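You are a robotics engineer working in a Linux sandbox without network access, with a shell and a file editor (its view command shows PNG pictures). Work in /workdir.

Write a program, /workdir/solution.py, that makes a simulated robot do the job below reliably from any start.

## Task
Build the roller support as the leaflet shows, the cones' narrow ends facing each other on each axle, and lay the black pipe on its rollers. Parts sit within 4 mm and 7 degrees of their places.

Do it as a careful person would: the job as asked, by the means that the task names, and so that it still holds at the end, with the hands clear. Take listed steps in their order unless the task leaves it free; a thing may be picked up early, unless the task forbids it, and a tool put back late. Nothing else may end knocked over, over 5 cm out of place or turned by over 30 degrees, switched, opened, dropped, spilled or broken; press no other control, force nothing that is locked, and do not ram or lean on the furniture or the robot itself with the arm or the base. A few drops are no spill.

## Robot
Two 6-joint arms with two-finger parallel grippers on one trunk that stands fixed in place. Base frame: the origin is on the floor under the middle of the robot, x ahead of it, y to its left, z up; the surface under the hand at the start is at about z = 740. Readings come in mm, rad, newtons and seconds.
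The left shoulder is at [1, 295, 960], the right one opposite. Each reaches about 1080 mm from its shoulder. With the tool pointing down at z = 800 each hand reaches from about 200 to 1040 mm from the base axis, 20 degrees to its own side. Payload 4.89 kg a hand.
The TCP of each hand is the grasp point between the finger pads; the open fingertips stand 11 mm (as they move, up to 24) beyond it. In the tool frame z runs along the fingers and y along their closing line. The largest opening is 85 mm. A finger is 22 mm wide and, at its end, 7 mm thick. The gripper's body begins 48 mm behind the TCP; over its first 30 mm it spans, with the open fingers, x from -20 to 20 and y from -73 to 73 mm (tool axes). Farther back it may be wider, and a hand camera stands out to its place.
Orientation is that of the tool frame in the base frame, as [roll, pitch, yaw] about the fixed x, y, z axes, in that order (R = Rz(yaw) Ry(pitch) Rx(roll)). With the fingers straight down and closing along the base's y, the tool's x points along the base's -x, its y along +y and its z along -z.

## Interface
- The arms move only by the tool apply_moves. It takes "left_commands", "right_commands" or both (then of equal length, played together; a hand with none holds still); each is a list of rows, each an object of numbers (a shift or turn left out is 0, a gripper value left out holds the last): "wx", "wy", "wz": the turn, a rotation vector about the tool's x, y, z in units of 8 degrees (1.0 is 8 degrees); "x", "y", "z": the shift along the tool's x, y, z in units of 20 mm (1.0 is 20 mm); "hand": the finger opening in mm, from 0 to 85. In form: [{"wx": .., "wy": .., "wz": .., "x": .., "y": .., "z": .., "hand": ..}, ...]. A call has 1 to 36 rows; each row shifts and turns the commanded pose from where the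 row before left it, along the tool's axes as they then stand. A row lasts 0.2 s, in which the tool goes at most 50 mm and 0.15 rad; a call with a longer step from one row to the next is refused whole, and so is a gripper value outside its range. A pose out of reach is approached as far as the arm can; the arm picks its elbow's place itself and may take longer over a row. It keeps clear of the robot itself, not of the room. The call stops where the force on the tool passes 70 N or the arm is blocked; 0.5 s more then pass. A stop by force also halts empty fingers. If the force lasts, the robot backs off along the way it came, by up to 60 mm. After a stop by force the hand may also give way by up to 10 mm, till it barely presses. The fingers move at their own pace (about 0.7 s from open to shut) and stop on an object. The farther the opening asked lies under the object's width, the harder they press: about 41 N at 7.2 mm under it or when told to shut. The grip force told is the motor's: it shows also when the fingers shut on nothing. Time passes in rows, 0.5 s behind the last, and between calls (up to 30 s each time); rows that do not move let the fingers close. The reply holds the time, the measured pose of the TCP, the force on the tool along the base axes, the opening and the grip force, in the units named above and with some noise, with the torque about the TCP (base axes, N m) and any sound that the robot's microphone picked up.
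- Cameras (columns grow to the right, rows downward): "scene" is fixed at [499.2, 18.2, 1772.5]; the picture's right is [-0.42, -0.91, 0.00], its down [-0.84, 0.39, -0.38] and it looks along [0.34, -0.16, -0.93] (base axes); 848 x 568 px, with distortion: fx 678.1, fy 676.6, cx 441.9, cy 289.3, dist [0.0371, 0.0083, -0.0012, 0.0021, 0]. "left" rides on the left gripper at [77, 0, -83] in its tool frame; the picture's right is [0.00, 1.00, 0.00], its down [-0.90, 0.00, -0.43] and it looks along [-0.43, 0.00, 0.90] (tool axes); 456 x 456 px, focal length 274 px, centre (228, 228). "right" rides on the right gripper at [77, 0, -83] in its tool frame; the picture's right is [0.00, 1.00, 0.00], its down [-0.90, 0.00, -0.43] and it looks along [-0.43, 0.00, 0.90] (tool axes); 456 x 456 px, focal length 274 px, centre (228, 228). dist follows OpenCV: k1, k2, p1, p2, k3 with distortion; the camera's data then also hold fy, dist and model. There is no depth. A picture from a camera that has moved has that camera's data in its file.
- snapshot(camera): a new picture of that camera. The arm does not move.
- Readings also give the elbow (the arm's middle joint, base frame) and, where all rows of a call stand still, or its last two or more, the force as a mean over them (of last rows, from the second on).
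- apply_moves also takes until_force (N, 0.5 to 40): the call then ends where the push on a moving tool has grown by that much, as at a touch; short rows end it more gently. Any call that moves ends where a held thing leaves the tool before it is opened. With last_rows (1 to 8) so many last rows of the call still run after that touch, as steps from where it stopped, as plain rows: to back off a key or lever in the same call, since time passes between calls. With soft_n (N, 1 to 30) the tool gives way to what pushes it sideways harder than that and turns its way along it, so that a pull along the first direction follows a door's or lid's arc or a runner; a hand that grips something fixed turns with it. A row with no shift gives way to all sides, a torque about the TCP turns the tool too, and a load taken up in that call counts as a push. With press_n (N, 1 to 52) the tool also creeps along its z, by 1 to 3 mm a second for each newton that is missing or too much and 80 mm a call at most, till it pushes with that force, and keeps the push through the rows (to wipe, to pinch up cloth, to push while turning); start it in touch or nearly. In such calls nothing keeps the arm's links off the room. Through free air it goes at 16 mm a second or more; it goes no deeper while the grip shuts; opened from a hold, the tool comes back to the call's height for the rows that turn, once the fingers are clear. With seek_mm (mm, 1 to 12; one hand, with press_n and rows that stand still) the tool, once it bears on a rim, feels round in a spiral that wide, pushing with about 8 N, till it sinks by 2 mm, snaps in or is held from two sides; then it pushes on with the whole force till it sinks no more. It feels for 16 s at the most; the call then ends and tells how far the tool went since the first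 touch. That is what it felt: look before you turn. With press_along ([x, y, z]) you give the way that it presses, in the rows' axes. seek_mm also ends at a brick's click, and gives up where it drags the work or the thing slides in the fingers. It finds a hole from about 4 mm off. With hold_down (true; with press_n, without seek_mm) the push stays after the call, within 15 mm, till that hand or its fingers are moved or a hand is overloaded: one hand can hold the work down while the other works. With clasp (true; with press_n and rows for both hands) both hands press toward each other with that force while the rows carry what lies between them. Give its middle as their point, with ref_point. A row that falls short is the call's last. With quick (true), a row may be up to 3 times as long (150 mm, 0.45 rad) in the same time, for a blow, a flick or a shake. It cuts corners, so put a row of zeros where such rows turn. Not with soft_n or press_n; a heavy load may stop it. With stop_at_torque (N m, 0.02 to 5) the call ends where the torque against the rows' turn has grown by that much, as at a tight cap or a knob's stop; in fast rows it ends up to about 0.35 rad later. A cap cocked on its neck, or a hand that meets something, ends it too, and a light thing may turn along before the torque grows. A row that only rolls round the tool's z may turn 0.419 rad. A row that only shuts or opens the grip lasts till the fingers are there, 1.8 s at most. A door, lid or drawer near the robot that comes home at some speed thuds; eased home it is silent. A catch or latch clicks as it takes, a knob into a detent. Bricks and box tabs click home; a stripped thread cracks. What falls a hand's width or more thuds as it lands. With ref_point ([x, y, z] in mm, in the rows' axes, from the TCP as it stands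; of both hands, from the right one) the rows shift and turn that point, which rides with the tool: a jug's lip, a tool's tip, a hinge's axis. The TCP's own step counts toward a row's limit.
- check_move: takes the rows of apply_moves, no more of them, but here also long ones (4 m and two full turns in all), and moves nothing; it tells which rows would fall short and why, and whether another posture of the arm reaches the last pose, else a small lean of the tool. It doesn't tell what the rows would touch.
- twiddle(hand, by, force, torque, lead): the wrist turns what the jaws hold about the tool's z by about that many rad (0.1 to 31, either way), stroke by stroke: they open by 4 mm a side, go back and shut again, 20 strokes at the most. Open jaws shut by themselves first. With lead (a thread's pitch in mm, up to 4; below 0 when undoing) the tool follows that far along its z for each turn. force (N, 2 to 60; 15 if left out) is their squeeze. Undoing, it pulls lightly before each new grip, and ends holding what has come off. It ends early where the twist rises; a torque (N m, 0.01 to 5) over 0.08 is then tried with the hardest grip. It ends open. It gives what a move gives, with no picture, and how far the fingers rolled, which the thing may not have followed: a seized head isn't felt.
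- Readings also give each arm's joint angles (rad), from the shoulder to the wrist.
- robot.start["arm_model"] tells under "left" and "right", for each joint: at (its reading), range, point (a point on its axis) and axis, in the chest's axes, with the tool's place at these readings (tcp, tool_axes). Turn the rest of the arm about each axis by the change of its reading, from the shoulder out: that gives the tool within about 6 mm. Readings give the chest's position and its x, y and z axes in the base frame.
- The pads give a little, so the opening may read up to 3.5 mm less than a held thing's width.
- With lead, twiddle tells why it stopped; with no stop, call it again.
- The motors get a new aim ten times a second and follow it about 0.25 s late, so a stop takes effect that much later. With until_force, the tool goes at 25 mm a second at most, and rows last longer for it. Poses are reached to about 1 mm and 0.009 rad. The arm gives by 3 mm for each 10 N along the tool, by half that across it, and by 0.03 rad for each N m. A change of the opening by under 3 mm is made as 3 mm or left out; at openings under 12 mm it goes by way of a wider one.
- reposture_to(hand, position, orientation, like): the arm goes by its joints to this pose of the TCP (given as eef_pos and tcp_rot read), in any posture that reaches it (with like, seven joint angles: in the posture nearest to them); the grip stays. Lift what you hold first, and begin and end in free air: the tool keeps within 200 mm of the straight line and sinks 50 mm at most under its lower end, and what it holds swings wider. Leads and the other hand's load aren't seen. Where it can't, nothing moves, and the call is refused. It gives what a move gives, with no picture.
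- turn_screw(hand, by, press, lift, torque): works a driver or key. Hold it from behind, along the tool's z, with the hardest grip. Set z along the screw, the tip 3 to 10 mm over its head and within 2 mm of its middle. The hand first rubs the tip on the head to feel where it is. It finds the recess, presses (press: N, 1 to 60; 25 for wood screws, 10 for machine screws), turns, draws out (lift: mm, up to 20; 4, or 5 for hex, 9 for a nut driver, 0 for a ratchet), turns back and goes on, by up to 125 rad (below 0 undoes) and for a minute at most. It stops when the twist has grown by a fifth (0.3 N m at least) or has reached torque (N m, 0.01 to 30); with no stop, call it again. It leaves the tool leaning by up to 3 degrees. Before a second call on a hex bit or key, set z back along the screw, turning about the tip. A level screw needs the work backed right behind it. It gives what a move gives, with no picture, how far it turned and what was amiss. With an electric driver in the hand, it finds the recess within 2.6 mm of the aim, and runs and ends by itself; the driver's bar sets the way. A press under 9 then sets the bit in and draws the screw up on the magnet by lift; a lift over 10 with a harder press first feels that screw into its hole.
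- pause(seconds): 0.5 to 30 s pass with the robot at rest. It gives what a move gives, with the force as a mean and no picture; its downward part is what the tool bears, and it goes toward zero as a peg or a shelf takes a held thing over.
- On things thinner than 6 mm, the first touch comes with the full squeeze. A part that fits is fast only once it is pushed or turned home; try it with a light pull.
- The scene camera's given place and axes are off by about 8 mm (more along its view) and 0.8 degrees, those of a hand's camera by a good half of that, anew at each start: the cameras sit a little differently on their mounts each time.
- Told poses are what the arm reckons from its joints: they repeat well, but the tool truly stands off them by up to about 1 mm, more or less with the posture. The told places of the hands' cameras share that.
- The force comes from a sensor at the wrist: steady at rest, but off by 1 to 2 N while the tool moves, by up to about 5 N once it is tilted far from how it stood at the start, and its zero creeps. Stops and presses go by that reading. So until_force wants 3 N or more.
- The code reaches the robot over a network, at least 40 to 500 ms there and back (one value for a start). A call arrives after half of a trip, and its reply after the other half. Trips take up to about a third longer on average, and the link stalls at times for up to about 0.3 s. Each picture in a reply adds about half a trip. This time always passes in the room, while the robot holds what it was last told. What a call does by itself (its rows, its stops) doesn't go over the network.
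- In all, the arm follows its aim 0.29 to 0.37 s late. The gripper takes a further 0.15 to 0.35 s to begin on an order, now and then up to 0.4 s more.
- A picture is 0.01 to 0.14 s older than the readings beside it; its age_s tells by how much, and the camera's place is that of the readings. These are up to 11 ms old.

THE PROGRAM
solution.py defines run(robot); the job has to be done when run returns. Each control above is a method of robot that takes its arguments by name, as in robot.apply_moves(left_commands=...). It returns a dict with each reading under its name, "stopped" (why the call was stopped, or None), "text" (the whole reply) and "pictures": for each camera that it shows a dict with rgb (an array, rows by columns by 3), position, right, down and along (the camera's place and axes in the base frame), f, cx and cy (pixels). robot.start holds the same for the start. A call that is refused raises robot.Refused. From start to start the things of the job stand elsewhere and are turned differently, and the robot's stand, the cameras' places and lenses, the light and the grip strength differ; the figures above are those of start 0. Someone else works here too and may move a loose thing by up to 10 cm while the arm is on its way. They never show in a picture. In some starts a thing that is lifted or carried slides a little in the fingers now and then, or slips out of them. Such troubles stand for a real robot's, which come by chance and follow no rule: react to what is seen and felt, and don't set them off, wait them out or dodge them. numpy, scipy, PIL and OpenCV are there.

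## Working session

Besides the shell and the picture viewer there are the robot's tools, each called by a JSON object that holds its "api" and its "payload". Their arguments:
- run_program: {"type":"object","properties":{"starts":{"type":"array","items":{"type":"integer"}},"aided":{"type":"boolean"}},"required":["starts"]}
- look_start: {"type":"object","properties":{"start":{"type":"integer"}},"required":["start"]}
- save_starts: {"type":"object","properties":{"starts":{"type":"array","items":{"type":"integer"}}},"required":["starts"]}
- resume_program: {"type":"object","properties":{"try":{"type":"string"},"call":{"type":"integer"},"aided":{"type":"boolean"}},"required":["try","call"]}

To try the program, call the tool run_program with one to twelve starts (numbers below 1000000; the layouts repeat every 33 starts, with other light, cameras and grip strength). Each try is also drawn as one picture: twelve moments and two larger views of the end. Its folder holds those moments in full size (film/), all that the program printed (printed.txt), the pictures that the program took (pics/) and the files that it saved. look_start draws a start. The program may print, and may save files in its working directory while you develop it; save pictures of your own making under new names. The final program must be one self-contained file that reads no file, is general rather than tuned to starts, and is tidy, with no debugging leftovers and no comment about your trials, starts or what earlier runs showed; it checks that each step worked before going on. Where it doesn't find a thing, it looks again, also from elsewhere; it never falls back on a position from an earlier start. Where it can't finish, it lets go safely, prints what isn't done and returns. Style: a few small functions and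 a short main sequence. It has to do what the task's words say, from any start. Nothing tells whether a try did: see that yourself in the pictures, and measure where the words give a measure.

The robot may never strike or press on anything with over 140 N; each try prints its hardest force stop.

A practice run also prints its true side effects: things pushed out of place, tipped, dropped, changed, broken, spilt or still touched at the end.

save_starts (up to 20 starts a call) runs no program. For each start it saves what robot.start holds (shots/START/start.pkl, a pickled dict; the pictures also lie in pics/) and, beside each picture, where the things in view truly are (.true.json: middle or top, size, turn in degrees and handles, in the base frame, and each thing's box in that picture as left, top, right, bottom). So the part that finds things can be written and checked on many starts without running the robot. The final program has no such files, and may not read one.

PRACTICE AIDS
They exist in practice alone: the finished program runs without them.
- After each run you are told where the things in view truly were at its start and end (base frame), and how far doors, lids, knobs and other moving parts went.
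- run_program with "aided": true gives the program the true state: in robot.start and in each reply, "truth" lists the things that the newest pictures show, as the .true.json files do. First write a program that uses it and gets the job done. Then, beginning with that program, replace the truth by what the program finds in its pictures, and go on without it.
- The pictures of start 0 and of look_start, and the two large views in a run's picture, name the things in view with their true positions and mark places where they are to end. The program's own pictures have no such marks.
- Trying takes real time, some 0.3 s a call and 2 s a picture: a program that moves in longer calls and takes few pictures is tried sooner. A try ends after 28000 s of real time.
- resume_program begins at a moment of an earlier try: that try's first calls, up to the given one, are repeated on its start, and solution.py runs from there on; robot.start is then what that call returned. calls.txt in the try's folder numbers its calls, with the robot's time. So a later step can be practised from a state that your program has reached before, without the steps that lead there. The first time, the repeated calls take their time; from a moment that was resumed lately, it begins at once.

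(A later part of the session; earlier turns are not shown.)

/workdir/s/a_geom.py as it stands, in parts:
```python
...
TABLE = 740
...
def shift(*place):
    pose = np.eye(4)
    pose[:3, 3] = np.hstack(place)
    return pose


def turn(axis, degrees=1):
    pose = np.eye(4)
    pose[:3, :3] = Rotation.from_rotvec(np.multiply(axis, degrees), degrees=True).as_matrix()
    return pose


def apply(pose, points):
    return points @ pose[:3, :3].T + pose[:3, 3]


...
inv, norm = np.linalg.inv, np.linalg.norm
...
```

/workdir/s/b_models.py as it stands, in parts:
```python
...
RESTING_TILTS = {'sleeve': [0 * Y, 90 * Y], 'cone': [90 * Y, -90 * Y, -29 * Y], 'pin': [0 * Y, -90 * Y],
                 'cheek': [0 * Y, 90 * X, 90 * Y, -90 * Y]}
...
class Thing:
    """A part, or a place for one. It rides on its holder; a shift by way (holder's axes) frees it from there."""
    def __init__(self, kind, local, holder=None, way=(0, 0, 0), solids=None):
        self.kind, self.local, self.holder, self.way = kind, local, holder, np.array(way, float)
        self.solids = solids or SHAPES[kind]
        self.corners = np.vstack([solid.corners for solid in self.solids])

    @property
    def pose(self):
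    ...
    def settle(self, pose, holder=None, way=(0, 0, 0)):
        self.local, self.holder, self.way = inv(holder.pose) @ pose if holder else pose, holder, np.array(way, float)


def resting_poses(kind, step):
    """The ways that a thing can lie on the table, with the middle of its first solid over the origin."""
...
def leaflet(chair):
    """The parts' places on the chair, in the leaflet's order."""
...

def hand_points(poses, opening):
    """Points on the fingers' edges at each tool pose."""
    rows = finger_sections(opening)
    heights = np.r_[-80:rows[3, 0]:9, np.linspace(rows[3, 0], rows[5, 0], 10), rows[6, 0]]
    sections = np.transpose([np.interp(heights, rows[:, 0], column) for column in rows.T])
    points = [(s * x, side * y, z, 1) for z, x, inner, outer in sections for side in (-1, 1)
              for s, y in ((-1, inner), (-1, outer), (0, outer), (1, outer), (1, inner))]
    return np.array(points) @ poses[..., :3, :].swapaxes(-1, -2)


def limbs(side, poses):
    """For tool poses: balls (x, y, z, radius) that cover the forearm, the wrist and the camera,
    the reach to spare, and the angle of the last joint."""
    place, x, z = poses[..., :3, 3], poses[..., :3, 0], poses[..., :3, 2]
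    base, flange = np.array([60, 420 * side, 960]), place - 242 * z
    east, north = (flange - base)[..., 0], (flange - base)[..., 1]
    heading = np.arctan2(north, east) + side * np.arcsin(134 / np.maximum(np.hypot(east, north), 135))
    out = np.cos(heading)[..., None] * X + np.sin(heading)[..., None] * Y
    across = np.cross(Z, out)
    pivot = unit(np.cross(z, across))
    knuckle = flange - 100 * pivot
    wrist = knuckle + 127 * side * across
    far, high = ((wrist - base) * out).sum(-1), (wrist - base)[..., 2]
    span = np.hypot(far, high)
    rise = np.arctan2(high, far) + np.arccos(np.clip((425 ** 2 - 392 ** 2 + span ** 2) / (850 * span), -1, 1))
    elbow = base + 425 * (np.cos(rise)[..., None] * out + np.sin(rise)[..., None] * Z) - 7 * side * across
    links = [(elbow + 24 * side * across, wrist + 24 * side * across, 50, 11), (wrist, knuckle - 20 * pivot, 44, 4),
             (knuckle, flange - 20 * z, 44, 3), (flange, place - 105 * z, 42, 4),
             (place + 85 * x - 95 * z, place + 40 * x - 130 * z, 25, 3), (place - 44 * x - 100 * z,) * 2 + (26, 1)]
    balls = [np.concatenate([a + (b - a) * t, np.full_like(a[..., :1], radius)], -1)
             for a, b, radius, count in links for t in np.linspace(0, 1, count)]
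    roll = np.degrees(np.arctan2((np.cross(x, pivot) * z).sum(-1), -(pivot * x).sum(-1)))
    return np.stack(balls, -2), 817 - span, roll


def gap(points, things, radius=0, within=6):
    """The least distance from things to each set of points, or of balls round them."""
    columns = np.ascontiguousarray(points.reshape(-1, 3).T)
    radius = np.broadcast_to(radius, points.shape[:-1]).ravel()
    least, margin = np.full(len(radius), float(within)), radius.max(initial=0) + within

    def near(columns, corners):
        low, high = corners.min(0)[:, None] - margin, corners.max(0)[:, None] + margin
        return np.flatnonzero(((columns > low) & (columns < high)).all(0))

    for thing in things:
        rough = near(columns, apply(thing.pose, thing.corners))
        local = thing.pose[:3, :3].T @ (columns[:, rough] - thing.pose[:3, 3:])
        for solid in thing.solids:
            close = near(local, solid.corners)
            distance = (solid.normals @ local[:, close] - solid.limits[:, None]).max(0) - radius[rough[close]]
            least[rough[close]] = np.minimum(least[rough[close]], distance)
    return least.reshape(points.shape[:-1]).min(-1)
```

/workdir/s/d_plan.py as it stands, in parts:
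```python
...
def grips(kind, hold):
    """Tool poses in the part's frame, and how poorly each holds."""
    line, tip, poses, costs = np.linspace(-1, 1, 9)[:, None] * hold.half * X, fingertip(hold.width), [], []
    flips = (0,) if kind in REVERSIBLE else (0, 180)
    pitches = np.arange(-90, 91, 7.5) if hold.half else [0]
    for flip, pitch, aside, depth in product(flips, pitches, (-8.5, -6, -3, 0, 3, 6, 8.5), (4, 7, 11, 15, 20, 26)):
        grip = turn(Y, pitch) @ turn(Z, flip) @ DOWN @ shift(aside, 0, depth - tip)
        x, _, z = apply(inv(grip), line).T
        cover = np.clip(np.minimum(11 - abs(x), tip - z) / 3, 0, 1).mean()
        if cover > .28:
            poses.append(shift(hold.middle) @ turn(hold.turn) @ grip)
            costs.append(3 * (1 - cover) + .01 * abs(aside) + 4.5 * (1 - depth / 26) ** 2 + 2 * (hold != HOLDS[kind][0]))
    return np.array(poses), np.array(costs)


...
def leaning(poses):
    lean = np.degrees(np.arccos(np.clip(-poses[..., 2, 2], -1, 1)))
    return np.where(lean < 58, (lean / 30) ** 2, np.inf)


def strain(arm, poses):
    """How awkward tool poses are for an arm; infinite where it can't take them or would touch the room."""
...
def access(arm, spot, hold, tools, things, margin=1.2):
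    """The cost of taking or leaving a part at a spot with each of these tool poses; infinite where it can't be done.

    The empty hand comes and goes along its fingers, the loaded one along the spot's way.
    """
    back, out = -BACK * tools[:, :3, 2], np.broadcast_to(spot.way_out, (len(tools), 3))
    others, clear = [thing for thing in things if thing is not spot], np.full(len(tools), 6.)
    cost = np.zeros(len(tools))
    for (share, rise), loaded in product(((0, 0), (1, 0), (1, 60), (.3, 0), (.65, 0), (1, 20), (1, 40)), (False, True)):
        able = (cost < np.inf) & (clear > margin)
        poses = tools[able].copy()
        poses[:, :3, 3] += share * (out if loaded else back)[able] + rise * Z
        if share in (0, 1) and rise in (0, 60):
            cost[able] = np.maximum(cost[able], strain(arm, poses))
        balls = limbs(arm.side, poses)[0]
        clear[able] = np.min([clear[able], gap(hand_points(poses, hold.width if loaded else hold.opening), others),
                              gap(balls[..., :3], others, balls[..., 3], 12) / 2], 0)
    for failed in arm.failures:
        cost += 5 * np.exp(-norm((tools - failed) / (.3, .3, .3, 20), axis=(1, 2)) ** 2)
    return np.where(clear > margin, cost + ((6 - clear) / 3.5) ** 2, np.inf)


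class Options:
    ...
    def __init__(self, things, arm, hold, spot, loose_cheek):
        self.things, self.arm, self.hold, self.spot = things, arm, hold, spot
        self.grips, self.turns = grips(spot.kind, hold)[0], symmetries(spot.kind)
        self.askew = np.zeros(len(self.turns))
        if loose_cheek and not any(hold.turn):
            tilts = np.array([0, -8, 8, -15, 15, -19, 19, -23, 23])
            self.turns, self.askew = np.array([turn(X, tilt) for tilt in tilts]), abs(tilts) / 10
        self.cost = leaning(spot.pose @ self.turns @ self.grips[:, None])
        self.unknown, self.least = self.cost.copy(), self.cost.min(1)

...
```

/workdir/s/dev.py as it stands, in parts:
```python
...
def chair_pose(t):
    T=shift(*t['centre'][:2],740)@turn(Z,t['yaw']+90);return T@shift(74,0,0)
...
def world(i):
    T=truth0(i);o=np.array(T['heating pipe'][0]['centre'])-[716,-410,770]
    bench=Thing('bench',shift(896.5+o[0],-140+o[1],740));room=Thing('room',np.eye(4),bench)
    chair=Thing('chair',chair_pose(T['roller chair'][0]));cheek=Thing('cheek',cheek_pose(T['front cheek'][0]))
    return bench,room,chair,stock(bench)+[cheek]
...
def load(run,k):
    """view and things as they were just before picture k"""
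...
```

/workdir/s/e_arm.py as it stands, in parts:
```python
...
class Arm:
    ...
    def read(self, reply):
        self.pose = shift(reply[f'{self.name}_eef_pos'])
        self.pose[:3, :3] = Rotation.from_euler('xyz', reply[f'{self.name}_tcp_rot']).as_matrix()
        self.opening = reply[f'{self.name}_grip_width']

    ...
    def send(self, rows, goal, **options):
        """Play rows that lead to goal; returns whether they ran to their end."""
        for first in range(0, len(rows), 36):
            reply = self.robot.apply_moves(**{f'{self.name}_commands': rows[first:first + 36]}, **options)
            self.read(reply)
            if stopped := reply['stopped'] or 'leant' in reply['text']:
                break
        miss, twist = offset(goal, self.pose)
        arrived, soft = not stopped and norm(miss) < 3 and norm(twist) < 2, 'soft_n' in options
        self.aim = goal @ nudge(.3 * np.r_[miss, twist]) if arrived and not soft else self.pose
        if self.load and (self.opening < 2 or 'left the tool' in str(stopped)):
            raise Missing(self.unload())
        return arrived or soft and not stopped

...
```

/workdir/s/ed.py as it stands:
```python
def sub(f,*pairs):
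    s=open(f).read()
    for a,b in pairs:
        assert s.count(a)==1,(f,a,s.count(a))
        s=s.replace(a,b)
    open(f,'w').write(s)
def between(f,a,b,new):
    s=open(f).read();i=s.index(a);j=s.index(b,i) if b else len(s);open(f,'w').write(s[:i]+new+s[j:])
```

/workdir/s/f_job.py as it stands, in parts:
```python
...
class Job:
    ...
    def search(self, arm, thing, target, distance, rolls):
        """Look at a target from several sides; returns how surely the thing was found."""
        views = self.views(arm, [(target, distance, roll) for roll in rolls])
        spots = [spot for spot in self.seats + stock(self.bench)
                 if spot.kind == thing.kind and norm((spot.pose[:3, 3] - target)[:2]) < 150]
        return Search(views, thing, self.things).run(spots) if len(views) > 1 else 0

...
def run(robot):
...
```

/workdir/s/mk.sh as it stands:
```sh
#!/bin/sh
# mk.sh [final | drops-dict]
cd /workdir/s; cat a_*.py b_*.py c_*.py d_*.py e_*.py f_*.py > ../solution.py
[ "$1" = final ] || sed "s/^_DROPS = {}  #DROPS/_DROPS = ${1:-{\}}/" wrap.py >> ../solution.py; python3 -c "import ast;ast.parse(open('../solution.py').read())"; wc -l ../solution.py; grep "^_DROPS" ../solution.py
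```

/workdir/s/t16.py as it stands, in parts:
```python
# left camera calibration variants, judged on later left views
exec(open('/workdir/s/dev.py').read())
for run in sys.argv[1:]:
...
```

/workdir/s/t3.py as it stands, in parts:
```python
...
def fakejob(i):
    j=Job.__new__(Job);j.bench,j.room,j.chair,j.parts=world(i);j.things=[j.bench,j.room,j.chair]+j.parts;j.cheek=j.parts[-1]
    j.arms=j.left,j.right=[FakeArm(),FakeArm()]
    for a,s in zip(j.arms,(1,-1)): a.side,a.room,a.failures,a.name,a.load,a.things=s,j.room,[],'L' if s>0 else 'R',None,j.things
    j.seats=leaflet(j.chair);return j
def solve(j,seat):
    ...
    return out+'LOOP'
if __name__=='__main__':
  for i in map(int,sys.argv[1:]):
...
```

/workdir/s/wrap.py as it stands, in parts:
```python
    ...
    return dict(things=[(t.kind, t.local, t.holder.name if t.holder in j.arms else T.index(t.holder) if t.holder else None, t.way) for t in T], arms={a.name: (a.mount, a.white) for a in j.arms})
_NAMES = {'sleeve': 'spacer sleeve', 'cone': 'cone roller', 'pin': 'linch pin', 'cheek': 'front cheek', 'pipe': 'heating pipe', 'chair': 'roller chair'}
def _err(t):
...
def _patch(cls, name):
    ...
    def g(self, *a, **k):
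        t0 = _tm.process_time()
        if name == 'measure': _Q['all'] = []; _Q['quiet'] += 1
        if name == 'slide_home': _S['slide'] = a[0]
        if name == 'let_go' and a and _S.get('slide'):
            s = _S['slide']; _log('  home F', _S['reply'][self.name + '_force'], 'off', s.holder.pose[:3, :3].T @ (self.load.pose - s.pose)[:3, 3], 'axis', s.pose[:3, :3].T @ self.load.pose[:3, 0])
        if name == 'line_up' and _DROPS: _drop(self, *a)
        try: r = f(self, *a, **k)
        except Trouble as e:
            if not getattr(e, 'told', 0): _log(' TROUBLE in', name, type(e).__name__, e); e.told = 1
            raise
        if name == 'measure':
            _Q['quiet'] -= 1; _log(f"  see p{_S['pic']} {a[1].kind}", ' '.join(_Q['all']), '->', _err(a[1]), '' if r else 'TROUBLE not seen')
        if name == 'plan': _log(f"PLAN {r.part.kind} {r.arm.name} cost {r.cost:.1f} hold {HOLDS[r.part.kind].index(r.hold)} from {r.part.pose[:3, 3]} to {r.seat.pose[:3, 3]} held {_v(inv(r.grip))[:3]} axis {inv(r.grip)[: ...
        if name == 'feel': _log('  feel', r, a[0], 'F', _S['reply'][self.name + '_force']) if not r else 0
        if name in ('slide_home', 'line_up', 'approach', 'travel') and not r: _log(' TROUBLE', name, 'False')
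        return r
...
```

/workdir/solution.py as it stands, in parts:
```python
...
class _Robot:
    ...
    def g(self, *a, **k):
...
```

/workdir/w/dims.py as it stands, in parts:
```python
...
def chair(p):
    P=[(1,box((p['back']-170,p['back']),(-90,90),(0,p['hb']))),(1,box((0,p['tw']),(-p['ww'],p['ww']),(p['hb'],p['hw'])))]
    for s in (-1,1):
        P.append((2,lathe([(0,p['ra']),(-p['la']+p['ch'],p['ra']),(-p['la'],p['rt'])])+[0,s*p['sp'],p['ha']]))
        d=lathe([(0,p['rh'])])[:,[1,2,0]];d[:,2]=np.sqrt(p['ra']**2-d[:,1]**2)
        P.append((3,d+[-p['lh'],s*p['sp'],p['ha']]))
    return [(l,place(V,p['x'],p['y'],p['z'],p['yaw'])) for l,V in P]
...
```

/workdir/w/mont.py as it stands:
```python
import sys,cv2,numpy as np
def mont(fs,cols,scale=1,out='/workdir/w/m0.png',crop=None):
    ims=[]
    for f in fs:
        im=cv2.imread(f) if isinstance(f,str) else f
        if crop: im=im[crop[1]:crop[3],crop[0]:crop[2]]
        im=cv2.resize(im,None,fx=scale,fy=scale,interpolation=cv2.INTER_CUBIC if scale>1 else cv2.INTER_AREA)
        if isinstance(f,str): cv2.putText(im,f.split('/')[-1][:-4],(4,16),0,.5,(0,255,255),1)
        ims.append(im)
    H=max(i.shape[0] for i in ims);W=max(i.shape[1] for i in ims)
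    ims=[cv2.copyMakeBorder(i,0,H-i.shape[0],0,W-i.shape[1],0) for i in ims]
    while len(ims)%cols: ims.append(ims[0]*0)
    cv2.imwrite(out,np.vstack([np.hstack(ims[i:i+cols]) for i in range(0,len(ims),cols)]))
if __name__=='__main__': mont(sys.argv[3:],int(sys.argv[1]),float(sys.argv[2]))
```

```bash
cd /workdir/s; ./mk.sh "dict.fromkeys(range(12), .35)"; cat > chk.py <<'E'
# chk.py run... : final state against the seats, and the notable log lines
exec(open('/workdir/s/dev.py').read())
import re
NAMES={'sleeve':'spacer sleeve','cone':'cone roller','pin':'linch pin','cheek':'front cheek','pipe':'heating pipe'}
def judge(truth):
    T={}
    for t in truth: T.setdefault(t['name'],[]).append(t)
    if 'roller chair' not in T: return 'chair not seen'
    c=Thing('chair',chair_pose(T['roller chair'][0]));out=[];ok=True
    for s in leaflet(c):
        p=apply(s.pose,(s.corners.min(0)+s.corners.max(0))/2);L=T.get(NAMES[s.kind],[])
        t=min(L,key=lambda t:norm(p-t['centre'])) if L else None
        d=norm(p-t['centre']) if t else 99
        if s.kind=='pin' and t: out.append(f"{d:.1f}/{180-t.get('tilt',180)}")
        elif s.kind in('pipe','cheek') and t: out.append(f"{d:.1f}/{(t['yaw']-T['roller chair'][0]['yaw']+90*(s.kind=='cheek'))%180-90:.0f}")
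        else: out.append(f'{d:.1f}')
        ok&=d<3.8
    return ('OK  ' if ok else 'BAD ')+' '.join(out)
def story(d):
    """one short token for each event"""
    o=[]
    for l in open(d+'/log.txt'):
        w=l.split();t=float(w[0]) if w and re.fullmatch(r'[\d.]+',w[0]) else 0
        if 'PLAN' in l:
            o.append(f"\n  {w[0]} {w[3]} {w[4][0].upper()}{w[6]}"+(f'h{w[8]}' if w[8]!='0' else '')+('' if re.search(r'to \[\S+ \S+ (795.0|795.7|802.0|835.7)\]',l) else '>via'))
        elif 'DROP' in l: o.append('DROP')
        elif 'left the tool' in l: o.append('SLIP')
        elif 'SLID' in l: o.append('slid'+l[l.index('err'):].strip())
        elif 'SOUND' in l: o.append('leant' if 'leant' in l else 'snd')
        elif 'not seen' in l: o.append(f'unseen:{w[3]}:{w[4]}')
        elif 'TROUBLE' in l and 'False' in l: o.append('!'+w[3])
        elif 'TROUBLE' in l: o.append('X'+w[4])
        elif 'search' in l and t>100 and (w[4]!='chair' or float(w[5])<.5):
            e=re.search(r'err\[(.*?)\] tilt(\S+)',l);o.append(f"[{w[3]} {w[4]} {w[5]}"+(f" e{norm(np.array(e[1].split(),float)):.0f} t{e[2]}" if e else '')+']')
        elif 'Error' in l: o.append(l.strip())
    return '\n'.join(x for x in ' '.join(o).split('\n') if len(x.split())>3)
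if __name__=='__main__':
  for a in sys.argv[1:]:
    for d in sorted(glob.glob(f'/workdir/runs/{int(a):03d}_*'),key=lambda d:int(d.split('start')[1])):
        try: e=pickle.load(open(d+'/end.pkl','rb'));j=judge(e['truth']) if e['truth'] else 'unaided'
        except Exception as x: j=repr(x)
        print('==',d.split('/')[-1],j,open(d+'/printed.txt').read()[-100:].strip());print(story(d))
E
```

```text
1241 ../solution.py
_DROPS = dict.fromkeys(range(12), .35)
```

{"api": "run_program", "payload": {"starts": [8,9,10,11,12,13], "aided": true}}

```text
start 8: the program ran to its end; ended at 287 s after 87 calls; force stops 0; side effects: none; picture: runs/025_start8/film.png
truly, at the start (base frame, mm): roller chair middle [787.0, -212.0, 774.0], turned -49.0 degrees; spacer sleeve middle [888.0, 197.0, 794.0], turned -90.0 degrees; cone roller middle [881.0, 135.0, 794.0], turned -90.0 degrees; cone roller middle [881.0, 55.0, 794.0], turned -90.0 degrees; spacer sleeve middle [888.0, -7.0, 794.0], turned -90.0 degrees; linch pin middle [690.0, 200.0, 774.0], turned -90.0 degrees; spacer sleeve middle [888.0, -373.0, 794.0], turned -90.0 degrees; cone roller middle [881.0, -435.0, 794.0], turned -90.0 degrees; cone roller middle [881.0, -515.0, 794.0], turned -90.0 degrees; spacer sleeve middle [888.0, -577.0, 794.0], turned -90.0 degrees; linch pin middle [750.0, 200.0, 774.0], turned -90.0 degrees; front cheek middle [724.0, 30.0, 769.0], turned -80.0 degrees; heating pipe middle [716.0, -460.0, 770.0], turned -180.0 degrees
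truly, at the end (base frame, mm): roller chair middle [787.0, -212.0, 774.0], turned -49.0 degrees; spacer sleeve middle [888.0, 197.0, 794.0], turned -90.0 degrees; cone roller middle [881.0, 135.0, 794.0], turned -90.0 degrees; cone roller middle [881.0, 55.0, 794.0], turned -90.0 degrees; spacer sleeve middle [888.0, -7.0, 794.0], turned -90.0 degrees; linch pin middle [690.0, 200.0, 774.0], turned -90.0 degrees; spacer sleeve middle [873.0, -461.0, 752.0], turned 109.0 degrees; cone roller middle [881.0, -435.0, 794.0], turned -90.0 degrees; cone roller middle [881.0, -515.0, 794.0], turned -90.0 degrees; spacer sleeve middle [888.0, -577.0, 794.0], turned -90.0 degrees; linch pin middle [750.0, 200.0, 774.0], turned -90.0 degrees; front cheek middle [724.0, 30.0, 769.0], turned -80.0 degrees; heating pipe middle [716.0, -460.0, 770.0], turned -180.0 degrees
Stopped, as no hand can bring a sleeve. Not fitted: sleeve, sleeve, cone, cone, cone, cone, sleeve, sleeve, cheek, pin, pin, pipe

start 9: the program ran to its end; ended at 201 s after 59 calls; force stops 0; side effects: none; picture: runs/025_start9/film.png
truly, at the start (base frame, mm): roller chair middle [802.0, -170.0, 774.0], turned -155.0 degrees; spacer sleeve middle [938.0, 247.0, 794.0], turned -90.0 degrees; cone roller middle [931.0, 185.0, 794.0], turned -90.0 degrees; cone roller middle [931.0, 105.0, 794.0], turned -90.0 degrees; spacer sleeve middle [938.0, 43.0, 794.0], turned -90.0 degrees; linch pin middle [740.0, 250.0, 774.0], turned -90.0 degrees; spacer sleeve middle [938.0, -323.0, 794.0], turned -90.0 degrees; cone roller middle [931.0, -385.0, 794.0], turned -90.0 degrees; cone roller middle [931.0, -465.0, 794.0], turned -90.0 degrees; spacer sleeve middle [938.0, -527.0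, 794.0], turned -90.0 degrees; linch pin middle [800.0, 250.0, 774.0], turned -90.0 degrees; front cheek middle [805.0, 22.0, 769.0], turned 144.0 degrees; heating pipe middle [766.0, -410.0, 770.0], turned -180.0 degrees
truly, at the end (base frame, mm): roller chair middle [802.0, -170.0, 774.0], turned -155.0 degrees; spacer sleeve middle [938.0, 247.0, 794.0], turned -90.0 degrees; cone roller middle [931.0, 185.0, 794.0], turned -90.0 degrees; cone roller middle [931.0, 105.0, 794.0], turned -90.0 degrees; spacer sleeve middle [938.0, 43.0, 794.0], turned -90.0 degrees; linch pin middle [740.0, 250.0, 774.0], turned -90.0 degrees; spacer sleeve middle [938.0, -339.0, 755.0], turned -11.0 degrees; cone roller middle [931.0, -385.0, 794.0], turned -90.0 degrees; cone roller middle [931.0, -465.0, 794.0], turned -90.0 degrees; spacer sleeve middle [938.0, -527.0, 794.0], turned -90.0 degrees; linch pin middle [800.0, 250.0, 774.0], turned -90.0 degrees; front cheek middle [805.0, 22.0, 769.0], turned 144.0 degrees; heating pipe middle [766.0, -410.0, 770.0], turned -180.0 degrees
Stopped, as no hand can bring a sleeve. Not fitted: sleeve, sleeve, cone, cone, cone, cone, sleeve, sleeve, cheek, pin, pin, pipe

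start 10: the program ran to its end; ended at 523 s after 161 calls; force stops 0; side effects: none; picture: runs/025_start10/film.png
truly, at the start (base frame, mm): roller chair middle [782.0, -133.0, 774.0], turned 33.0 degrees; spacer sleeve middle [888.0, 247.0, 794.0], turned -90.0 degrees; cone roller middle [881.0, 185.0, 794.0], turned -90.0 degrees; cone roller middle [881.0, 105.0, 794.0], turned -90.0 degrees; spacer sleeve middle [888.0, 43.0, 794.0], turned -90.0 degrees; linch pin middle [690.0, 250.0, 774.0], turned -90.0 degrees; spacer sleeve middle [888.0, -323.0, 794.0], turned -90.0 degrees; cone roller middle [881.0, -385.0, 794.0], turned -90.0 degrees; cone roller middle [881.0, -465.0, 794.0], turned -90.0 degrees; spacer sleeve middle [888.0, -527.0, 794.0], turned -90.0 degrees; linch pin middle [750.0, 250.0, 774.0], turned -90.0 degrees; front cheek middle [709.0, 101.0, 769.0], turned 140.0 degrees; heating pipe middle [716.0, -410.0, 770.0], turned -180.0 degrees
truly, at the end (base frame, mm): roller chair middle [782.0, -132.0, 774.0], turned 33.0 degrees; spacer sleeve middle [888.0, 247.0, 794.0], turned -90.0 degrees; cone roller middle [881.0, 185.0, 794.0], turned -90.0 degrees; cone roller middle [881.0, 105.0, 794.0], turned -90.0 degrees; spacer sleeve middle [705.0, -105.0, 794.0], turned -147.0 degrees; linch pin middle [690.0, 250.0, 774.0], turned -90.0 degrees; spacer sleeve middle [789.0, -51.0, 794.0], turned 33.0 degrees; cone roller middle [802.0, -71.0, 794.0], turned 33.0 degrees; cone roller middle [827.0, -319.0, 755.0], turned -4.0 degrees; spacer sleeve middle [888.0, -527.0, 794.0], turned -90.0 degrees; linch pin middle [750.0, 250.0, 774.0], turned -90.0 degrees; front cheek middle [709.0, 101.0, 769.0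], turned 140.0 degrees; heating pipe middle [716.0, -410.0, 770.0], turned -180.0 degrees
Stopped, as no hand can bring a cone. Not fitted: cone, cone, cone, sleeve, sleeve, cheek, pin, pin, pipe

start 11: the program ran to its end; ended at 331 s after 95 calls; force stops 0; side effects: none; picture: runs/025_start11/film.png
truly, at the start (base frame, mm): roller chair middle [800.0, -135.0, 774.0], turned -100.0 degrees; spacer sleeve middle [888.0, 247.0, 794.0], turned -90.0 degrees; cone roller middle [881.0, 185.0, 794.0], turned -90.0 degrees; cone roller middle [881.0, 105.0, 794.0], turned -90.0 degrees; spacer sleeve middle [888.0, 43.0, 794.0], turned -90.0 degrees; linch pin middle [690.0, 250.0, 774.0], turned -90.0 degrees; spacer sleeve middle [888.0, -323.0, 794.0], turned -90.0 degrees; cone roller middle [881.0, -385.0, 794.0], turned -90.0 degrees; cone roller middle [881.0, -465.0, 794.0], turned -90.0 degrees; spacer sleeve middle [888.0, -527.0, 794.0], turned -90.0 degrees; linch pin middle [750.0, 250.0, 774.0], turned -90.0 degrees; front cheek middle [701.0, 118.0, 769.0], turned -126.0 degrees; heating pipe middle [716.0, -410.0, 770.0], turned -180.0 degrees
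truly, at the end (base frame, mm): roller chair middle [800.0, -135.0, 774.0], turned -100.0 degrees; spacer sleeve middle [888.0, 247.0, 794.0], turned -90.0 degrees; cone roller middle [881.0, 185.0, 794.0], turned -90.0 degrees; cone roller middle [881.0, 105.0, 794.0], turned -90.0 degrees; spacer sleeve middle [872.0, -97.0, 794.0], turned -100.0 degrees; linch pin middle [690.0, 250.0, 774.0], turned -90.0 degrees; spacer sleeve middle [855.0, -195.0, 794.0], turned -100.0 degrees; cone roller middle [641.0, -257.0, 755.0], turned -112.0 degrees; cone roller middle [881.0, -465.0, 794.0], turned -90.0 degrees; spacer sleeve middle [888.0, -527.0, 794.0], turned -90.0 degrees; linch pin middle [750.0, 250.0, 774.0], turned -90.0 degrees; front cheek middle [701.0, 118.0, 769.0], turned -126.0 degrees; heating pipe middle [716.0, -410.0, 770.0], turned -180.0 degrees
Stopped, as no hand can bring a cone. Not fitted: cone, cone, cone, cone, sleeve, sleeve, cheek, pin, pin, pipe

start 12: the program ran to its end; ended at 467 s after 146 calls; force stops 0; side effects: none; picture: runs/025_start12/film.png
truly, at the start (base frame, mm): roller chair middle [783.0, -166.0, 774.0], turned -175.0 degrees; spacer sleeve middle [888.0, 247.0, 794.0], turned -90.0 degrees; cone roller middle [881.0, 185.0, 794.0], turned -90.0 degrees; cone roller middle [881.0, 105.0, 794.0], turned -90.0 degrees; spacer sleeve middle [888.0, 43.0, 794.0], turned -90.0 degrees; linch pin middle [690.0, 250.0, 774.0], turned -90.0 degrees; spacer sleeve middle [888.0, -323.0, 794.0], turned -90.0 degrees; cone roller middle [881.0, -385.0, 794.0], turned -90.0 degrees; cone roller middle [881.0, -465.0, 794.0], turned -90.0 degrees; spacer sleeve middle [888.0, -527.0, 794.0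], turned -90.0 degrees; linch pin middle [750.0, 250.0, 774.0], turned -90.0 degrees; front cheek middle [779.0, 74.0, 769.0], turned 74.0 degrees; heating pipe middle [716.0, -410.0, 770.0], turned -180.0 degrees
truly, at the end (base frame, mm): roller chair middle [784.0, -166.0, 774.0], turned -175.0 degrees; spacer sleeve middle [888.0, 247.0, 794.0], turned -90.0 degrees; cone roller middle [881.0, 185.0, 794.0], turned -90.0 degrees; cone roller middle [881.0, 105.0, 794.0], turned -90.0 degrees; spacer sleeve middle [839.0, -226.0, 794.0], turned -175.0 degrees; linch pin middle [690.0, 250.0, 774.0], turned -90.0 degrees; spacer sleeve middle [739.0, -235.0, 794.0], turned -175.0 degrees; cone roller middle [737.0, -211.0, 794.0], turned 5.0 degrees; cone roller middle [811.0, 28.0, 755.0], turned 177.0 degrees; spacer sleeve middle [888.0, -527.0, 794.0], turned -90.0 degrees; linch pin middle [750.0, 250.0, 774.0], turned -90.0 degrees; front cheek middle [779.0, 74.0, 769.0], turned 74.0 degrees; heating pipe middle [716.0, -410.0, 770.0], turned -180.0 degrees
Stopped, as no hand can bring a cone. Not fitted: cone, cone, cone, sleeve, sleeve, cheek, pin, pin, pipe

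start 13: the program ran to its end; ended at 313 s after 98 calls; force stops 0; side effects: none; picture: runs/025_start13/film.png
truly, at the start (base frame, mm): roller chair middle [747.0, -48.0, 774.0], turned 20.0 degrees; spacer sleeve middle [888.0, 297.0, 794.0], turned -90.0 degrees; cone roller middle [881.0, 235.0, 794.0], turned -90.0 degrees; cone roller middle [881.0, 155.0, 794.0], turned -90.0 degrees; spacer sleeve middle [888.0, 93.0, 794.0], turned -90.0 degrees; linch pin middle [690.0, 300.0, 774.0], turned -90.0 degrees; spacer sleeve middle [888.0, -273.0, 794.0], turned -90.0 degrees; cone roller middle [881.0, -335.0, 794.0], turned -90.0 degrees; cone roller middle [881.0, -415.0, 794.0], turned -90.0 degrees; spacer sleeve middle [888.0, -477.0, 794.0], turned -90.0 degrees; linch pin middle [750.0, 300.0, 774.0], turned -90.0 degrees; front cheek middle [677.0, 174.0, 769.0], turned 76.0 degrees; heating pipe middle [716.0, -360.0, 770.0], turned -180.0 degrees
truly, at the end (base frame, mm): roller chair middle [747.0, -48.0, 774.0], turned 20.0 degrees; spacer sleeve middle [888.0, 297.0, 794.0], turned -90.0 degrees; cone roller middle [881.0, 235.0, 794.0], turned -90.0 degrees; cone roller middle [881.0, 155.0, 794.0], turned -90.0 degrees; spacer sleeve middle [678.0, -4.0, 794.0], turned 20.0 degrees; linch pin middle [690.0, 300.0, 774.0], turned -90.0 degrees; spacer sleeve middle [772.0, 30.0, 794.0], turned 20.0 degrees; cone roller middle [847.0, -206.0, 755.0], turned -4.0 degrees; cone roller middle [881.0, -415.0, 794.0], turned -90.0 degrees; spacer sleeve middle [888.0, -477.0, 794.0], turned -90.0 degrees; linch pin middle [750.0, 300.0, 774.0], turned -90.0 degrees; front cheek middle [677.0, 174.0, 769.0],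 turned 76.0 degrees; heating pipe middle [716.0, -360.0, 770.0], turned -180.0 degrees
Stopped, as no hand can bring a cone. Not fitted: cone, cone, cone, cone, sleeve, sleeve, cheek, pin, pin, pipe
```

```bash
cd /workdir/s; python3 chk.py 25 | cut -c1-400
```

```text
== 025_start8 BAD 201.0 150.7 214.3 223.9 199.6 251.7 216.6 227.0 269.9/-31 475.5/0 398.8/0 287.7/-41 a sleeve. Not fitted: sleeve, sleeve, cone, cone, cone, cone, sleeve, sleeve, cheek, pin, pin, pipe
  80.8 sleeve R1.9 DROP snd Xput [p19 sleeve 0.77 e1 t90/90] [p22 sleeve 0.69 e1 t90/90] 
  180.9 sleeve R4.6 SLIP Xtake [p30 sleeve 0.65 e3 t90/86] [p33 sleeve 0.74 e1 t90/90] Xplan
== 025_start9 BAD 182.2 151.0 221.8 209.7 250.2 239.6 249.0 204.2 158.3/-61 410.4/0 369.6/0 231.0/65 a sleeve. Not fitted: sleeve, sleeve, cone, cone, cone, cone, sleeve, sleeve, cheek, pin, pin, pipe
  78.4 sleeve R2.2 DROP snd Xput [p19 sleeve 0.79 e2 t180/174] [p22 sleeve 0.73 e2 t180/174] Xplan
== 025_start10 BAD 1.3 1.1 1.2 100.0 29.3 104.2 77.1 77.6 282.1/-73 396.2/0 439.6/0 311.3/57 d, as no hand can bring a cone. Not fitted: cone, cone, cone, sleeve, sleeve, cheek, pin, pin, pipe
  135.3 sleeve R2.7 DROP snd Xput [p23 sleeve 0.65 e1 t0/171] [p26 sleeve 0.59 e1 t0/180] 
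  397.7 cone R0.1 DROP Xput [p46 cone 0.92 e0 t0/180] [p49 cone 0.92 e0 t0/180] Xplan
== 025_start11 BAD 1.2 1.2 205.6 200.4 180.5 202.2 77.6 77.3 253.8/-26 429.1/0 331.8/0 299.2/10 no hand can bring a cone. Not fitted: cone, cone, cone, cone, sleeve, sleeve, cheek, pin, pin, pipe
  200.4 cone R0.3 DROP snd Xput [p27 cone 0.90 e1 t0/180] [p30 cone 0.89 e1 t0/180] Xplan
== 025_start12 BAD 1.3 1.2 1.3 100.7 29.8 105.0 77.8 77.6 201.5/69 387.0/0 386.3/0 238.4/85 d, as no hand can bring a cone. Not fitted: cone, cone, cone, sleeve, sleeve, cheek, pin, pin, pipe
  139.4 sleeve R2.7 sliderr[-0.1 -0.8 -0.6] tilt86/90 
  191.2 cone R0.3 DROP snd Xput [p27 cone 0.77 e1 t119/61] [p30 cone 0.91 e1 t119/61] 
  334.0 cone R0.1 DROP Xput [p42 cone 0.83 e1 t0/180] [p45 cone 0.90 e0 t0/180] Xplan
== 025_start13 BAD 1.0 1.0 178.7 244.4 197.6 217.2 77.8 78.0 272.0/56 369.1/0 399.6/0 343.5/70 no hand can bring a cone. Not fitted: cone, cone, cone, cone, sleeve, sleeve, cheek, pin, pin, pipe
  127.7 sleeve L2.6 sliderr[0.3 -0.6 -0.6] tilt90/90 
  186.7 cone R0.3 DROP snd Xput [p27 cone 0.95 e1 t0/180] [p30 cone 0.92 e1 t0/180] Xplan
```

```bash
cd /workdir/s; python3 - <<'E'
exec(open('ed.py').read())
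sub('d_plan.py',("(4, 7, 11, 15, 20, 26)","(2.5, 4.5, 7, 10.5, 15, 20, 26)"),("lean < 58","lean < 78"))
sub('b_models.py',("    return np.stack(balls, -2), 817 - span, roll","    return np.stack(balls, -2), np.minimum(817 - span, 400 * (.92 - abs((z * across).sum(-1)))), roll"))
E
cat > t17.py <<'E'
# coverage of rescue plans: t17.py seed count [kinds]
exec(open('/workdir/s/t3.py').read().split("if __name__")[0])
def case(n,kinds=None):
    rng=np.random.default_rng(n);i=int(rng.integers(33));j=fakejob(i)
    while True:
        k=int(rng.integers(12))
        if not kinds or j.seats[k].kind in kinds: break
    order={'sleeve':[1,2,0,3],'cone':[5,4,6,7],'cheek':[11],'pin':[8,9],'pipe':[10]}
    for seat in j.seats[:k]:
        j.parts[order[seat.kind].pop(0)].settle(seat.pose,j.chair,seat.way)
    seat=j.seats[k];p=j.parts[order[seat.kind][0]];a=p.pose[:3,3]+p.way_out;b=seat.pose[:3,3]+seat.way_out
    others=[t for t in j.things if t is not p];R=list(resting_poses(p.kind,15))
    tilts=RESTING_TILTS.get(p.kind,[0*Y]);w={'sleeve':[.55,.45],'cone':[.1,.6,.3],'pin':[.95,.05],'cheek':[.35,.6,.025,.025],'pipe':[1]}[p.kind]
    for _ in range(200):
        t=np.clip(rng.uniform(-.3,1.05),0,1);c=(a+t*(b-a)+rng.normal(size=3)*30)*(1,1,0);ti=rng.choice(len(w),p=w)
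        pose=turn(Z,rng.uniform(0,360))@turn(tilts[ti])@shift(-p.solids[0].corners.mean(0))
        pose=shift(c+(TABLE-apply(pose,p.corners)[:,2].min())*Z)@pose
        l=apply(inv(j.bench.pose),c)
        if not(-275<l[0]<60 and -490<l[1]<445): continue
        grid=np.vstack([p.corners]+[g[(g@s.normals.T<s.limits+.1).all(1)] for s in p.solids for g in [np.array(list(product(*np.linspace(s.low,s.high,9).T)))]])
        for h in (0,6,10):
            if gap(apply(shift(0,0,h)@pose,grid),others)>-.2:
                if h and gap(apply(shift(0,0,h-1)@pose,p.corners.mean(0)[None]*0+p.solids[0].corners.mean(0))*(1,1,0)+(TABLE+h-1)*Z,others)>0: break
                p.settle(shift(0,0,h)@pose);return j,seat,p,f'{n} L{i} s{k} {p.kind} t{ti} h{h} b{l[:2].round()} c{apply(inv(j.chair.pose),c)[:2].round()}'
if __name__=='__main__':
  for n in range(int(sys.argv[1]),int(sys.argv[1])+int(sys.argv[2])):
    j,seat,p,txt=case(n,sys.argv[3:]);t0=time.time();r=solve(j,seat)
    print(txt,r,f'{time.time()-t0:.0f}s',flush=True)
E
(timeout 560 python3 t17.py 0 40 > /tmp/a.txt &  timeout 560 python3 t17.py 100 40 > /tmp/b.txt; wait); cat /tmp/a.txt /tmp/b.txt
```

```text
0 L28 s7 sleeve t0 h0 b[-82. 147.] c[-191.   57.] R:4.7d7 5s
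1 L15 s6 sleeve t0 h10 b[-193.  -38.] c[-89. -59.] NONE 66s
2 L27 s3 cone t2 h0 b[ -75. -377.] c[-406.  106.] R:4.5d10 4s
3 L26 s1 sleeve t0 h0 b[-23. 161.] c[119. -36.] L1:7.8d2>table>R:4.0d7 39s
4 L23 s11 pipe t0 h0 b[-136. -165.] c[-106.  114.] R:0.7d20 1s
5 L22 s9 pin t0 h0 b[-184.  120.] c[-197.  -62.] L:4.1d4>table>R:11.1d5 22s
6 L14 s6 sleeve t0 h0 b[-128. -316.] c[242.  48.] R:5.4d4 4s
7 L31 s7 sleeve t1 h10 b[-145.   36.] c[-134.   55.] R:9.6d4 57s
8 L23 s3 cone t1 h10 b[-142. -112.] c[-101.   61.] R:1.6d15>table>R:6.7d15 64s
9 L13 s10 pin t0 h10 b[-153.   71.] c[-45.  -7.] NONE 40s
10 L25 s11 pipe t0 h6 b[-204. -262.] c[ -71. -266.] R:0.5d20 0s
11 L4 s1 sleeve t1 h0 b[  2. 107.] c[-229.   55.] L:10.9d2 32s
12 L20 s3 cone t1 h10 b[-157.   49.] c[-115.   60.] R:0.4d20>table>R:8.2d20 62s
13 L29 s10 pin t0 h10 b[-123.   16.] c[-66.  -8.] NONE 31s
14 L4 s9 pin t0 h0 b[-241.  235.] c[-262. -217.] L:10.5d4 8s
15 L30 s8 cheek t1 h0 b[-234.  244.] c[121. 161.] R5:6.9d20>table>R:7.4d15 79s
16 L17 s6 sleeve t0 h0 b[ -46. -230.] c[188. -61.] R:4.7d4 5s
17 L24 s10 pin t0 h0 b[-159.  168.] c[82. 56.] R:11.2d4 6s
18 L29 s4 cone t1 h0 b[-52. 266.] c[ 119. -190.] R:6.7d15 7s
19 L19 s5 cone t1 h0 b[-73. 208.] c[-83. 243.] L:4.9d20 2s
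100 L25 s10 pin t0 h0 b[-135.  237.] c[-116.  235.] R:11.4d3 8s
101 L10 s11 pipe t0 h6 b[-194. -322.] c[-306.  246.] R:1.5d20 1s
102 L14 s1 sleeve t0 h0 b[-9. 86.] c[-176.   74.] R1:5.1d7>table>R:4.0d7 39s
103 L18 s3 cone t1 h0 b[ -33. -360.] c[-171.  321.] NONE 94s
104 L23 s10 pin t0 h0 b[-152.  250.] c[ -91. -301.] L:4.1d4>table>R:11.1d11 21s
105 L9 s7 sleeve t1 h0 b[-25. 258.] c[-284.  230.] NONE 90s
106 L18 s11 pipe t0 h6 b[-166. -275.] c[-33. 243.] R:0.5d20 1s
107 L3 s7 sleeve t0 h0 b[-77. 342.] c[-109.  301.] R:6.1d4 8s
108 L0 s10 pin t0 h0 b[-89. 135.] c[  2. 158.] R:4.1d4>table>R:11.6d2 20s
109 L18 s6 sleeve t0 h10 b[-46. -92.] c[-143.   53.] R:4.7d7 4s
110 L19 s11 pipe t0 h6 b[-194. -272.] c[-171. -245.] R:0.4d26 0s
111 L15 s1 sleeve t0 h0 b[-30. 163.] c[-199.  176.] R:6.6d2 8s
112 L6 s1 sleeve t0 h10 b[-139.   73.] c[-140.   78.] R:4.6d7 5s
113 L9 s0 sleeve t1 h0 b[ -36. -250.] c[171.   6.] R:10.9d2 42s
114 L5 s8 cheek t1 h0 b[-262.  124.] c[-275.  133.] R7:6.5d26>table>R:6.6d20 84s
115 L20 s8 cheek t1 h0 b[-102.  131.] c[-48. 133.] R6:7.1d20>table>R:6.0d26 83s
116 L7 s2 cone t1 h0 b[-21. -60.] c[-198.   15.] R:0.4d20>table>R:8.4d15 49s
```

```bash
cd /workdir/s; cat > t18.py <<'E'
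exec(open('/workdir/s/t17.py').read().split("if __name__")[0])
import cProfile,pstats
j,seat,p,txt=case(int(sys.argv[1]));pr=cProfile.Profile();pr.enable();r=solve(j,seat);pr.disable();print(txt,r)
pstats.Stats(pr).sort_stats('tottime').print_stats(7)
E
(python3 t18.py 8 > /tmp/a.txt & python3 t18.py 115 > /tmp/b.txt; wait); cat /tmp/a.txt /tmp/b.txt | grep -v "^$" | cut -c1-140; echo $OMP_NUM_THREADS; python3 -c "import numpy; print(numpy.__version__)"
```

```text
2.3.5Traceback (most recent call last):
Traceback (most recent call last):
  File "/workdir/s/t18.py", line 1, in <module>
    exec(open('/workdir/s/t17.py').read().split("if __name__")[0])
    ~~~~^^^^^^^^^^^^^^^^^^^^^^^^^^^^^^^^^^^^^^^^^^^^^^^^^^^^^^^^^^
  File "<string>", line 2
    exec(open('/workdir/s/t3.py').read().split("
                                               ^
SyntaxError: unterminated string literal (detected at line 2)
  File "/workdir/s/t18.py", line 1, in <module>
    exec(open('/workdir/s/t17.py').read().split("if __name__")[0])
    ~~~~^^^^^^^^^^^^^^^^^^^^^^^^^^^^^^^^^^^^^^^^^^^^^^^^^^^^^^^^^^
  File "<string>", line 2
    exec(open('/workdir/s/t3.py').read().split("
                                               ^
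SyntaxError: unterminated string literal (detected at line 2)
```

```bash
cd /workdir/s; sed -i 's/split("if __name__")\[0\]/split("\\nif __name__")[0]/' t17.py t18.py; (python3 t18.py 8 > /tmp/a.txt & python3 t18.py 115 > /tmp/b.txt; wait); cat /tmp/a.txt /tmp/b.txt | grep -v "^$" | cut -c1-140
```

```text
8 L23 s3 cone t1 h10 b[-142. -112.] c[-101.   61.] R:1.6d15>table>R:6.7d15
         5091166 function calls (5012105 primitive calls) in 68.915 seconds
   Ordered by: internal time
   List reduced from 188 to 7 due to restriction <7>
   ncalls  tottime  percall  cumtime  percall filename:lineno(function)
     2759   24.975    0.009   60.097    0.022 /workdir/s/b_models.py:153(gap)
   148728   22.643    0.000   29.288    0.000 /workdir/s/b_models.py:159(near)
   580553    5.854    0.000    5.854    0.000 {method 'reduce' of 'numpy.ufunc' objects}
     1120    2.752    0.002    2.974    0.003 /workdir/s/b_models.py:118(hand_points)
     2759    2.250    0.001    2.250    0.001 {built-in method numpy.ascontiguousarray}
     1600    2.073    0.001    4.173    0.003 /workdir/s/b_models.py:128(limbs)
   149280    1.728    0.000    1.728    0.000 {method 'nonzero' of 'numpy.ndarray' objects}
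115 L20 s8 cheek t1 h0 b[-102.  131.] c[-48. 133.] R6:7.1d20>table>R:6.0d26
         33159750 function calls (32601257 primitive calls) in 89.561 seconds
   Ordered by: internal time
   List reduced from 187 to 7 due to restriction <7>
   ncalls  tottime  percall  cumtime  percall filename:lineno(function)
    17958   25.848    0.001   70.783    0.004 /workdir/s/b_models.py:153(gap)
   950772   17.431    0.000   37.033    0.000 /workdir/s/b_models.py:159(near)
  3717374   14.351    0.000   14.351    0.000 {method 'reduce' of 'numpy.ufunc' objects}
    10560    4.146    0.000    9.773    0.001 /workdir/s/b_models.py:128(limbs)
     7392    3.033    0.000    4.193    0.001 /workdir/s/b_models.py:118(hand_points)
   229880    1.621    0.000    1.621    0.000 /workdir/s/a_geom.py:49(apply)
   958580    1.522    0.000    1.522    0.000 {method 'nonzero' of 'numpy.ndarray' objects}
```

```bash
cd /workdir/s; python3 - <<'E'
exec(open('ed.py').read())
between('b_models.py','def gap(',None,'''def gap(points, things, radius=0, within=6):
    """The least distance from things to each set of points, or of balls round them."""
    columns = np.ascontiguousarray(points.reshape(-1, 3).T)
    radius = np.broadcast_to(radius, points.shape[:-1]).ravel()
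    least, margin = np.full(len(radius), float(within)), radius.max(initial=0) + within

    def near(columns, boxes):
        """For each box with points close to it: its number and theirs."""
        first, last = columns.min(1, initial=np.inf), columns.max(1, initial=-np.inf)
        for number, (low, high) in enumerate(np.array(boxes) + [[-margin], [margin]]):
            if all(first < high) and all(last > low):
                yield number, np.flatnonzero(((columns > low[:, None]) & (columns < high[:, None])).all(0))

    bounds = [apply(thing.pose, thing.bounds) for thing in things]
    for number, rough in near(columns, [(corners.min(0), corners.max(0)) for corners in bounds]):
        pose, solids = things[number].pose, things[number].solids
        local = pose[:3, :3].T @ (columns[:, rough] - pose[:3, 3:])
        for number, close in near(local, [(solid.low, solid.high) for solid in solids]):
            distance = (solids[number].normals @ local[:, close] - solids[number].limits[:, None]).max(0)
            least[rough[close]] = np.minimum(least[rough[close]], distance - radius[rough[close]])
    return least.reshape(points.shape[:-1]).min(-1)


''')
sub('b_models.py',("""        self.corners = np.vstack([solid.corners for solid in self.solids])
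""","""        self.corners = np.vstack([solid.corners for solid in self.solids])
        self.bounds = np.array(list(product(*zip(self.corners.min(0), self.corners.max(0)))))
"""),
('''def hand_points(poses, opening):
    """Points on the fingers' edges at each tool pose."""
''','''def hand_points(poses, opening, every=1):
    """Points on the fingers' edges at each tool pose."""
'''),
("return np.array(points) @ poses","return np.array(points[::-every]) @ poses"))
between('d_plan.py',"    others, clear = [thing","    for failed in arm.failures",'''    others, cost = [thing for thing in things if thing is not spot], np.zeros(len(tools))
    clear = gap(hand_points(tools, hold.opening, 9), others)
    for (share, rise), loaded in product(((0, 0), (1, 0), (1, 60), (.3, 0), (.65, 0), (1, 20), (1, 40)), (False, True)):
        able = (cost < np.inf) & (clear > margin)
        if not able.any():
            break
        poses = tools[able].copy()
        poses[:, :3, 3] += share * (out if loaded else back)[able] + rise * Z
        if share in (0, 1) and rise in (0, 60):
            cost[able] = np.maximum(cost[able], strain(arm, poses))
        balls = limbs(arm.side, poses)[0]
        clear[able] = np.min([clear[able], gap(hand_points(poses, hold.width if loaded else hold.opening), others),
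                              gap(balls[..., :3], others, balls[..., 3], 12) / 2], 0)
''')
E
(python3 t18.py 8 > /tmp/a.txt & python3 t18.py 115 > /tmp/b.txt; wait); cat /tmp/a.txt /tmp/b.txt | grep -v "^$" | cut -c1-140
```

```text
8 L23 s3 cone t1 h10 b[-142. -112.] c[-101.   61.] R:1.6d15>table>R:6.7d15
         1527459 function calls (1503504 primitive calls) in 42.324 seconds
   Ordered by: internal time
   List reduced from 189 to 7 due to restriction <7>
   ncalls  tottime  percall  cumtime  percall filename:lineno(function)
     1843   18.188    0.010   33.821    0.018 /workdir/s/b_models.py:154(gap)
    22987    6.807    0.000   10.777    0.000 /workdir/s/b_models.py:160(near)
    94968    4.184    0.000    4.184    0.000 {method 'reduce' of 'numpy.ufunc' objects}
      778    2.622    0.003    2.801    0.004 /workdir/s/b_models.py:119(hand_points)
     1843    2.030    0.001    2.030    0.001 {built-in method numpy.ascontiguousarray}
     1026    1.820    0.002    3.715    0.004 /workdir/s/b_models.py:129(limbs)
    13895    1.331    0.000    1.331    0.000 {method 'nonzero' of 'numpy.ndarray' objects}
115 L20 s8 cheek t1 h0 b[-102.  131.] c[-48. 133.] R6:7.1d20>table>R:6.0d26
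         7599141 function calls (7478431 primitive calls) in 47.730 seconds
   Ordered by: internal time
   List reduced from 188 to 7 due to restriction <7>
   ncalls  tottime  percall  cumtime  percall filename:lineno(function)
     8873   16.539    0.002   29.940    0.003 /workdir/s/b_models.py:154(gap)
   419740    4.178    0.000    4.178    0.000 {method 'reduce' of 'numpy.ufunc' objects}
    81303    3.831    0.000    7.596    0.000 /workdir/s/b_models.py:160(near)
     3921    3.548    0.001    4.355    0.001 /workdir/s/b_models.py:119(hand_points)
     4946    3.460    0.001    7.689    0.002 /workdir/s/b_models.py:129(limbs)
     8873    1.657    0.000    1.657    0.000 {built-in method numpy.ascontiguousarray}
      528    0.950    0.002   43.596    0.083 /workdir/s/d_plan.py:69(access)
```

```bash
cd /workdir/s; python3 - <<'E'
exec(open('ed.py').read())
sub('d_plan.py',("""        self.askew = np.zeros(len(self.turns))
""","""        if not spot.holder and spot not in arm.things:
            self.turns = self.turns[::5]
        self.askew = np.zeros(len(self.turns))
"""))
s=open('t17.py').read()
s=s[:s.index("\nif __name__")]+'''
if __name__=='__main__':
  for n in map(int,sys.argv[1].split(',')) if ',' in sys.argv[1] else range(int(sys.argv[1]),int(sys.argv[1])+int(sys.argv[2])):
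    j,seat,p,txt=case(n,sys.argv[3:]);t0=time.time();r=solve(j,seat);k=j.seats.index(seat)
    last=max(i for i,s in enumerate(j.seats) if s.kind==p.kind)
    if r=='NONE' and last>k:
        for s in j.seats[k:last]: [q for q in j.parts if q.kind==s.kind and q.holder is j.bench][0].settle(s.pose,j.chair,s.way)
        r+=' later:'+solve(j,j.seats[last])
    print(txt,r,f'{time.time()-t0:.0f}s',flush=True)
'''
s=s.replace("t=np.clip(rng.uniform(-.3,1.05),0,1);c=(a+t*(b-a)+rng.normal(size=3)*30)","t=np.clip(rng.uniform(-.8,1.05),0,1);c=(a+t*(b-a)+rng.normal(size=3)*30)")
open('t17.py','w').write(s)
E
(timeout 570 python3 t17.py 200 60 sleeve > /tmp/a.txt &  timeout 570 python3 t17.py 300 60 cone > /tmp/b.txt; wait); wc -l /tmp/a.txt /tmp/b.txt; cat /tmp/a.txt /tmp/b.txt | grep -E "NONE|LOOP|:1[2-9]"
```

```text
  37 /tmp/a.txt
  51 /tmp/b.txt
  88 total
202 L6 s1 sleeve t1 h6 b[ -9. 200.] c[-29. 223.] NONE later:NONE 32s
205 L17 s6 sleeve t1 h10 b[-139.  -25.] c[-37. -46.] NONE later:NONE 40s
210 L8 s7 sleeve t1 h10 b[-114.   57.] c[-26.  63.] NONE 20s
212 L0 s6 sleeve t0 h6 b[   2. -378.] c[-105. -352.] NONE later:NONE 34s
214 L0 s1 sleeve t1 h6 b[ -2. 175.] c[ 98. 162.] NONE later:NONE 25s
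217 L24 s7 sleeve t1 h6 b[ -8. 323.] c[ 208. -119.] NONE 24s
219 L4 s0 sleeve t0 h6 b[  -4. -194.] c[ 54. 157.] NONE later:NONE 27s
227 L13 s7 sleeve t0 h10 b[-117.   80.] c[-50. -44.] NONE 18s
232 L21 s6 sleeve t1 h0 b[ -27. -412.] c[ 202. -305.] NONE later:NONE 41s
233 L3 s1 sleeve t1 h0 b[-24. 203.] c[-28. 175.] NONE later:NONE 29s
325 L0 s5 cone t0 h0 b[-42. 331.] c[119. 322.] R:12.2d2>table>R:11.3d2>peg>R:0.5d26 44s
330 L16 s3 cone t0 h10 b[-127.  -44.] c[-60. -31.] NONE later:NONE 47s
```

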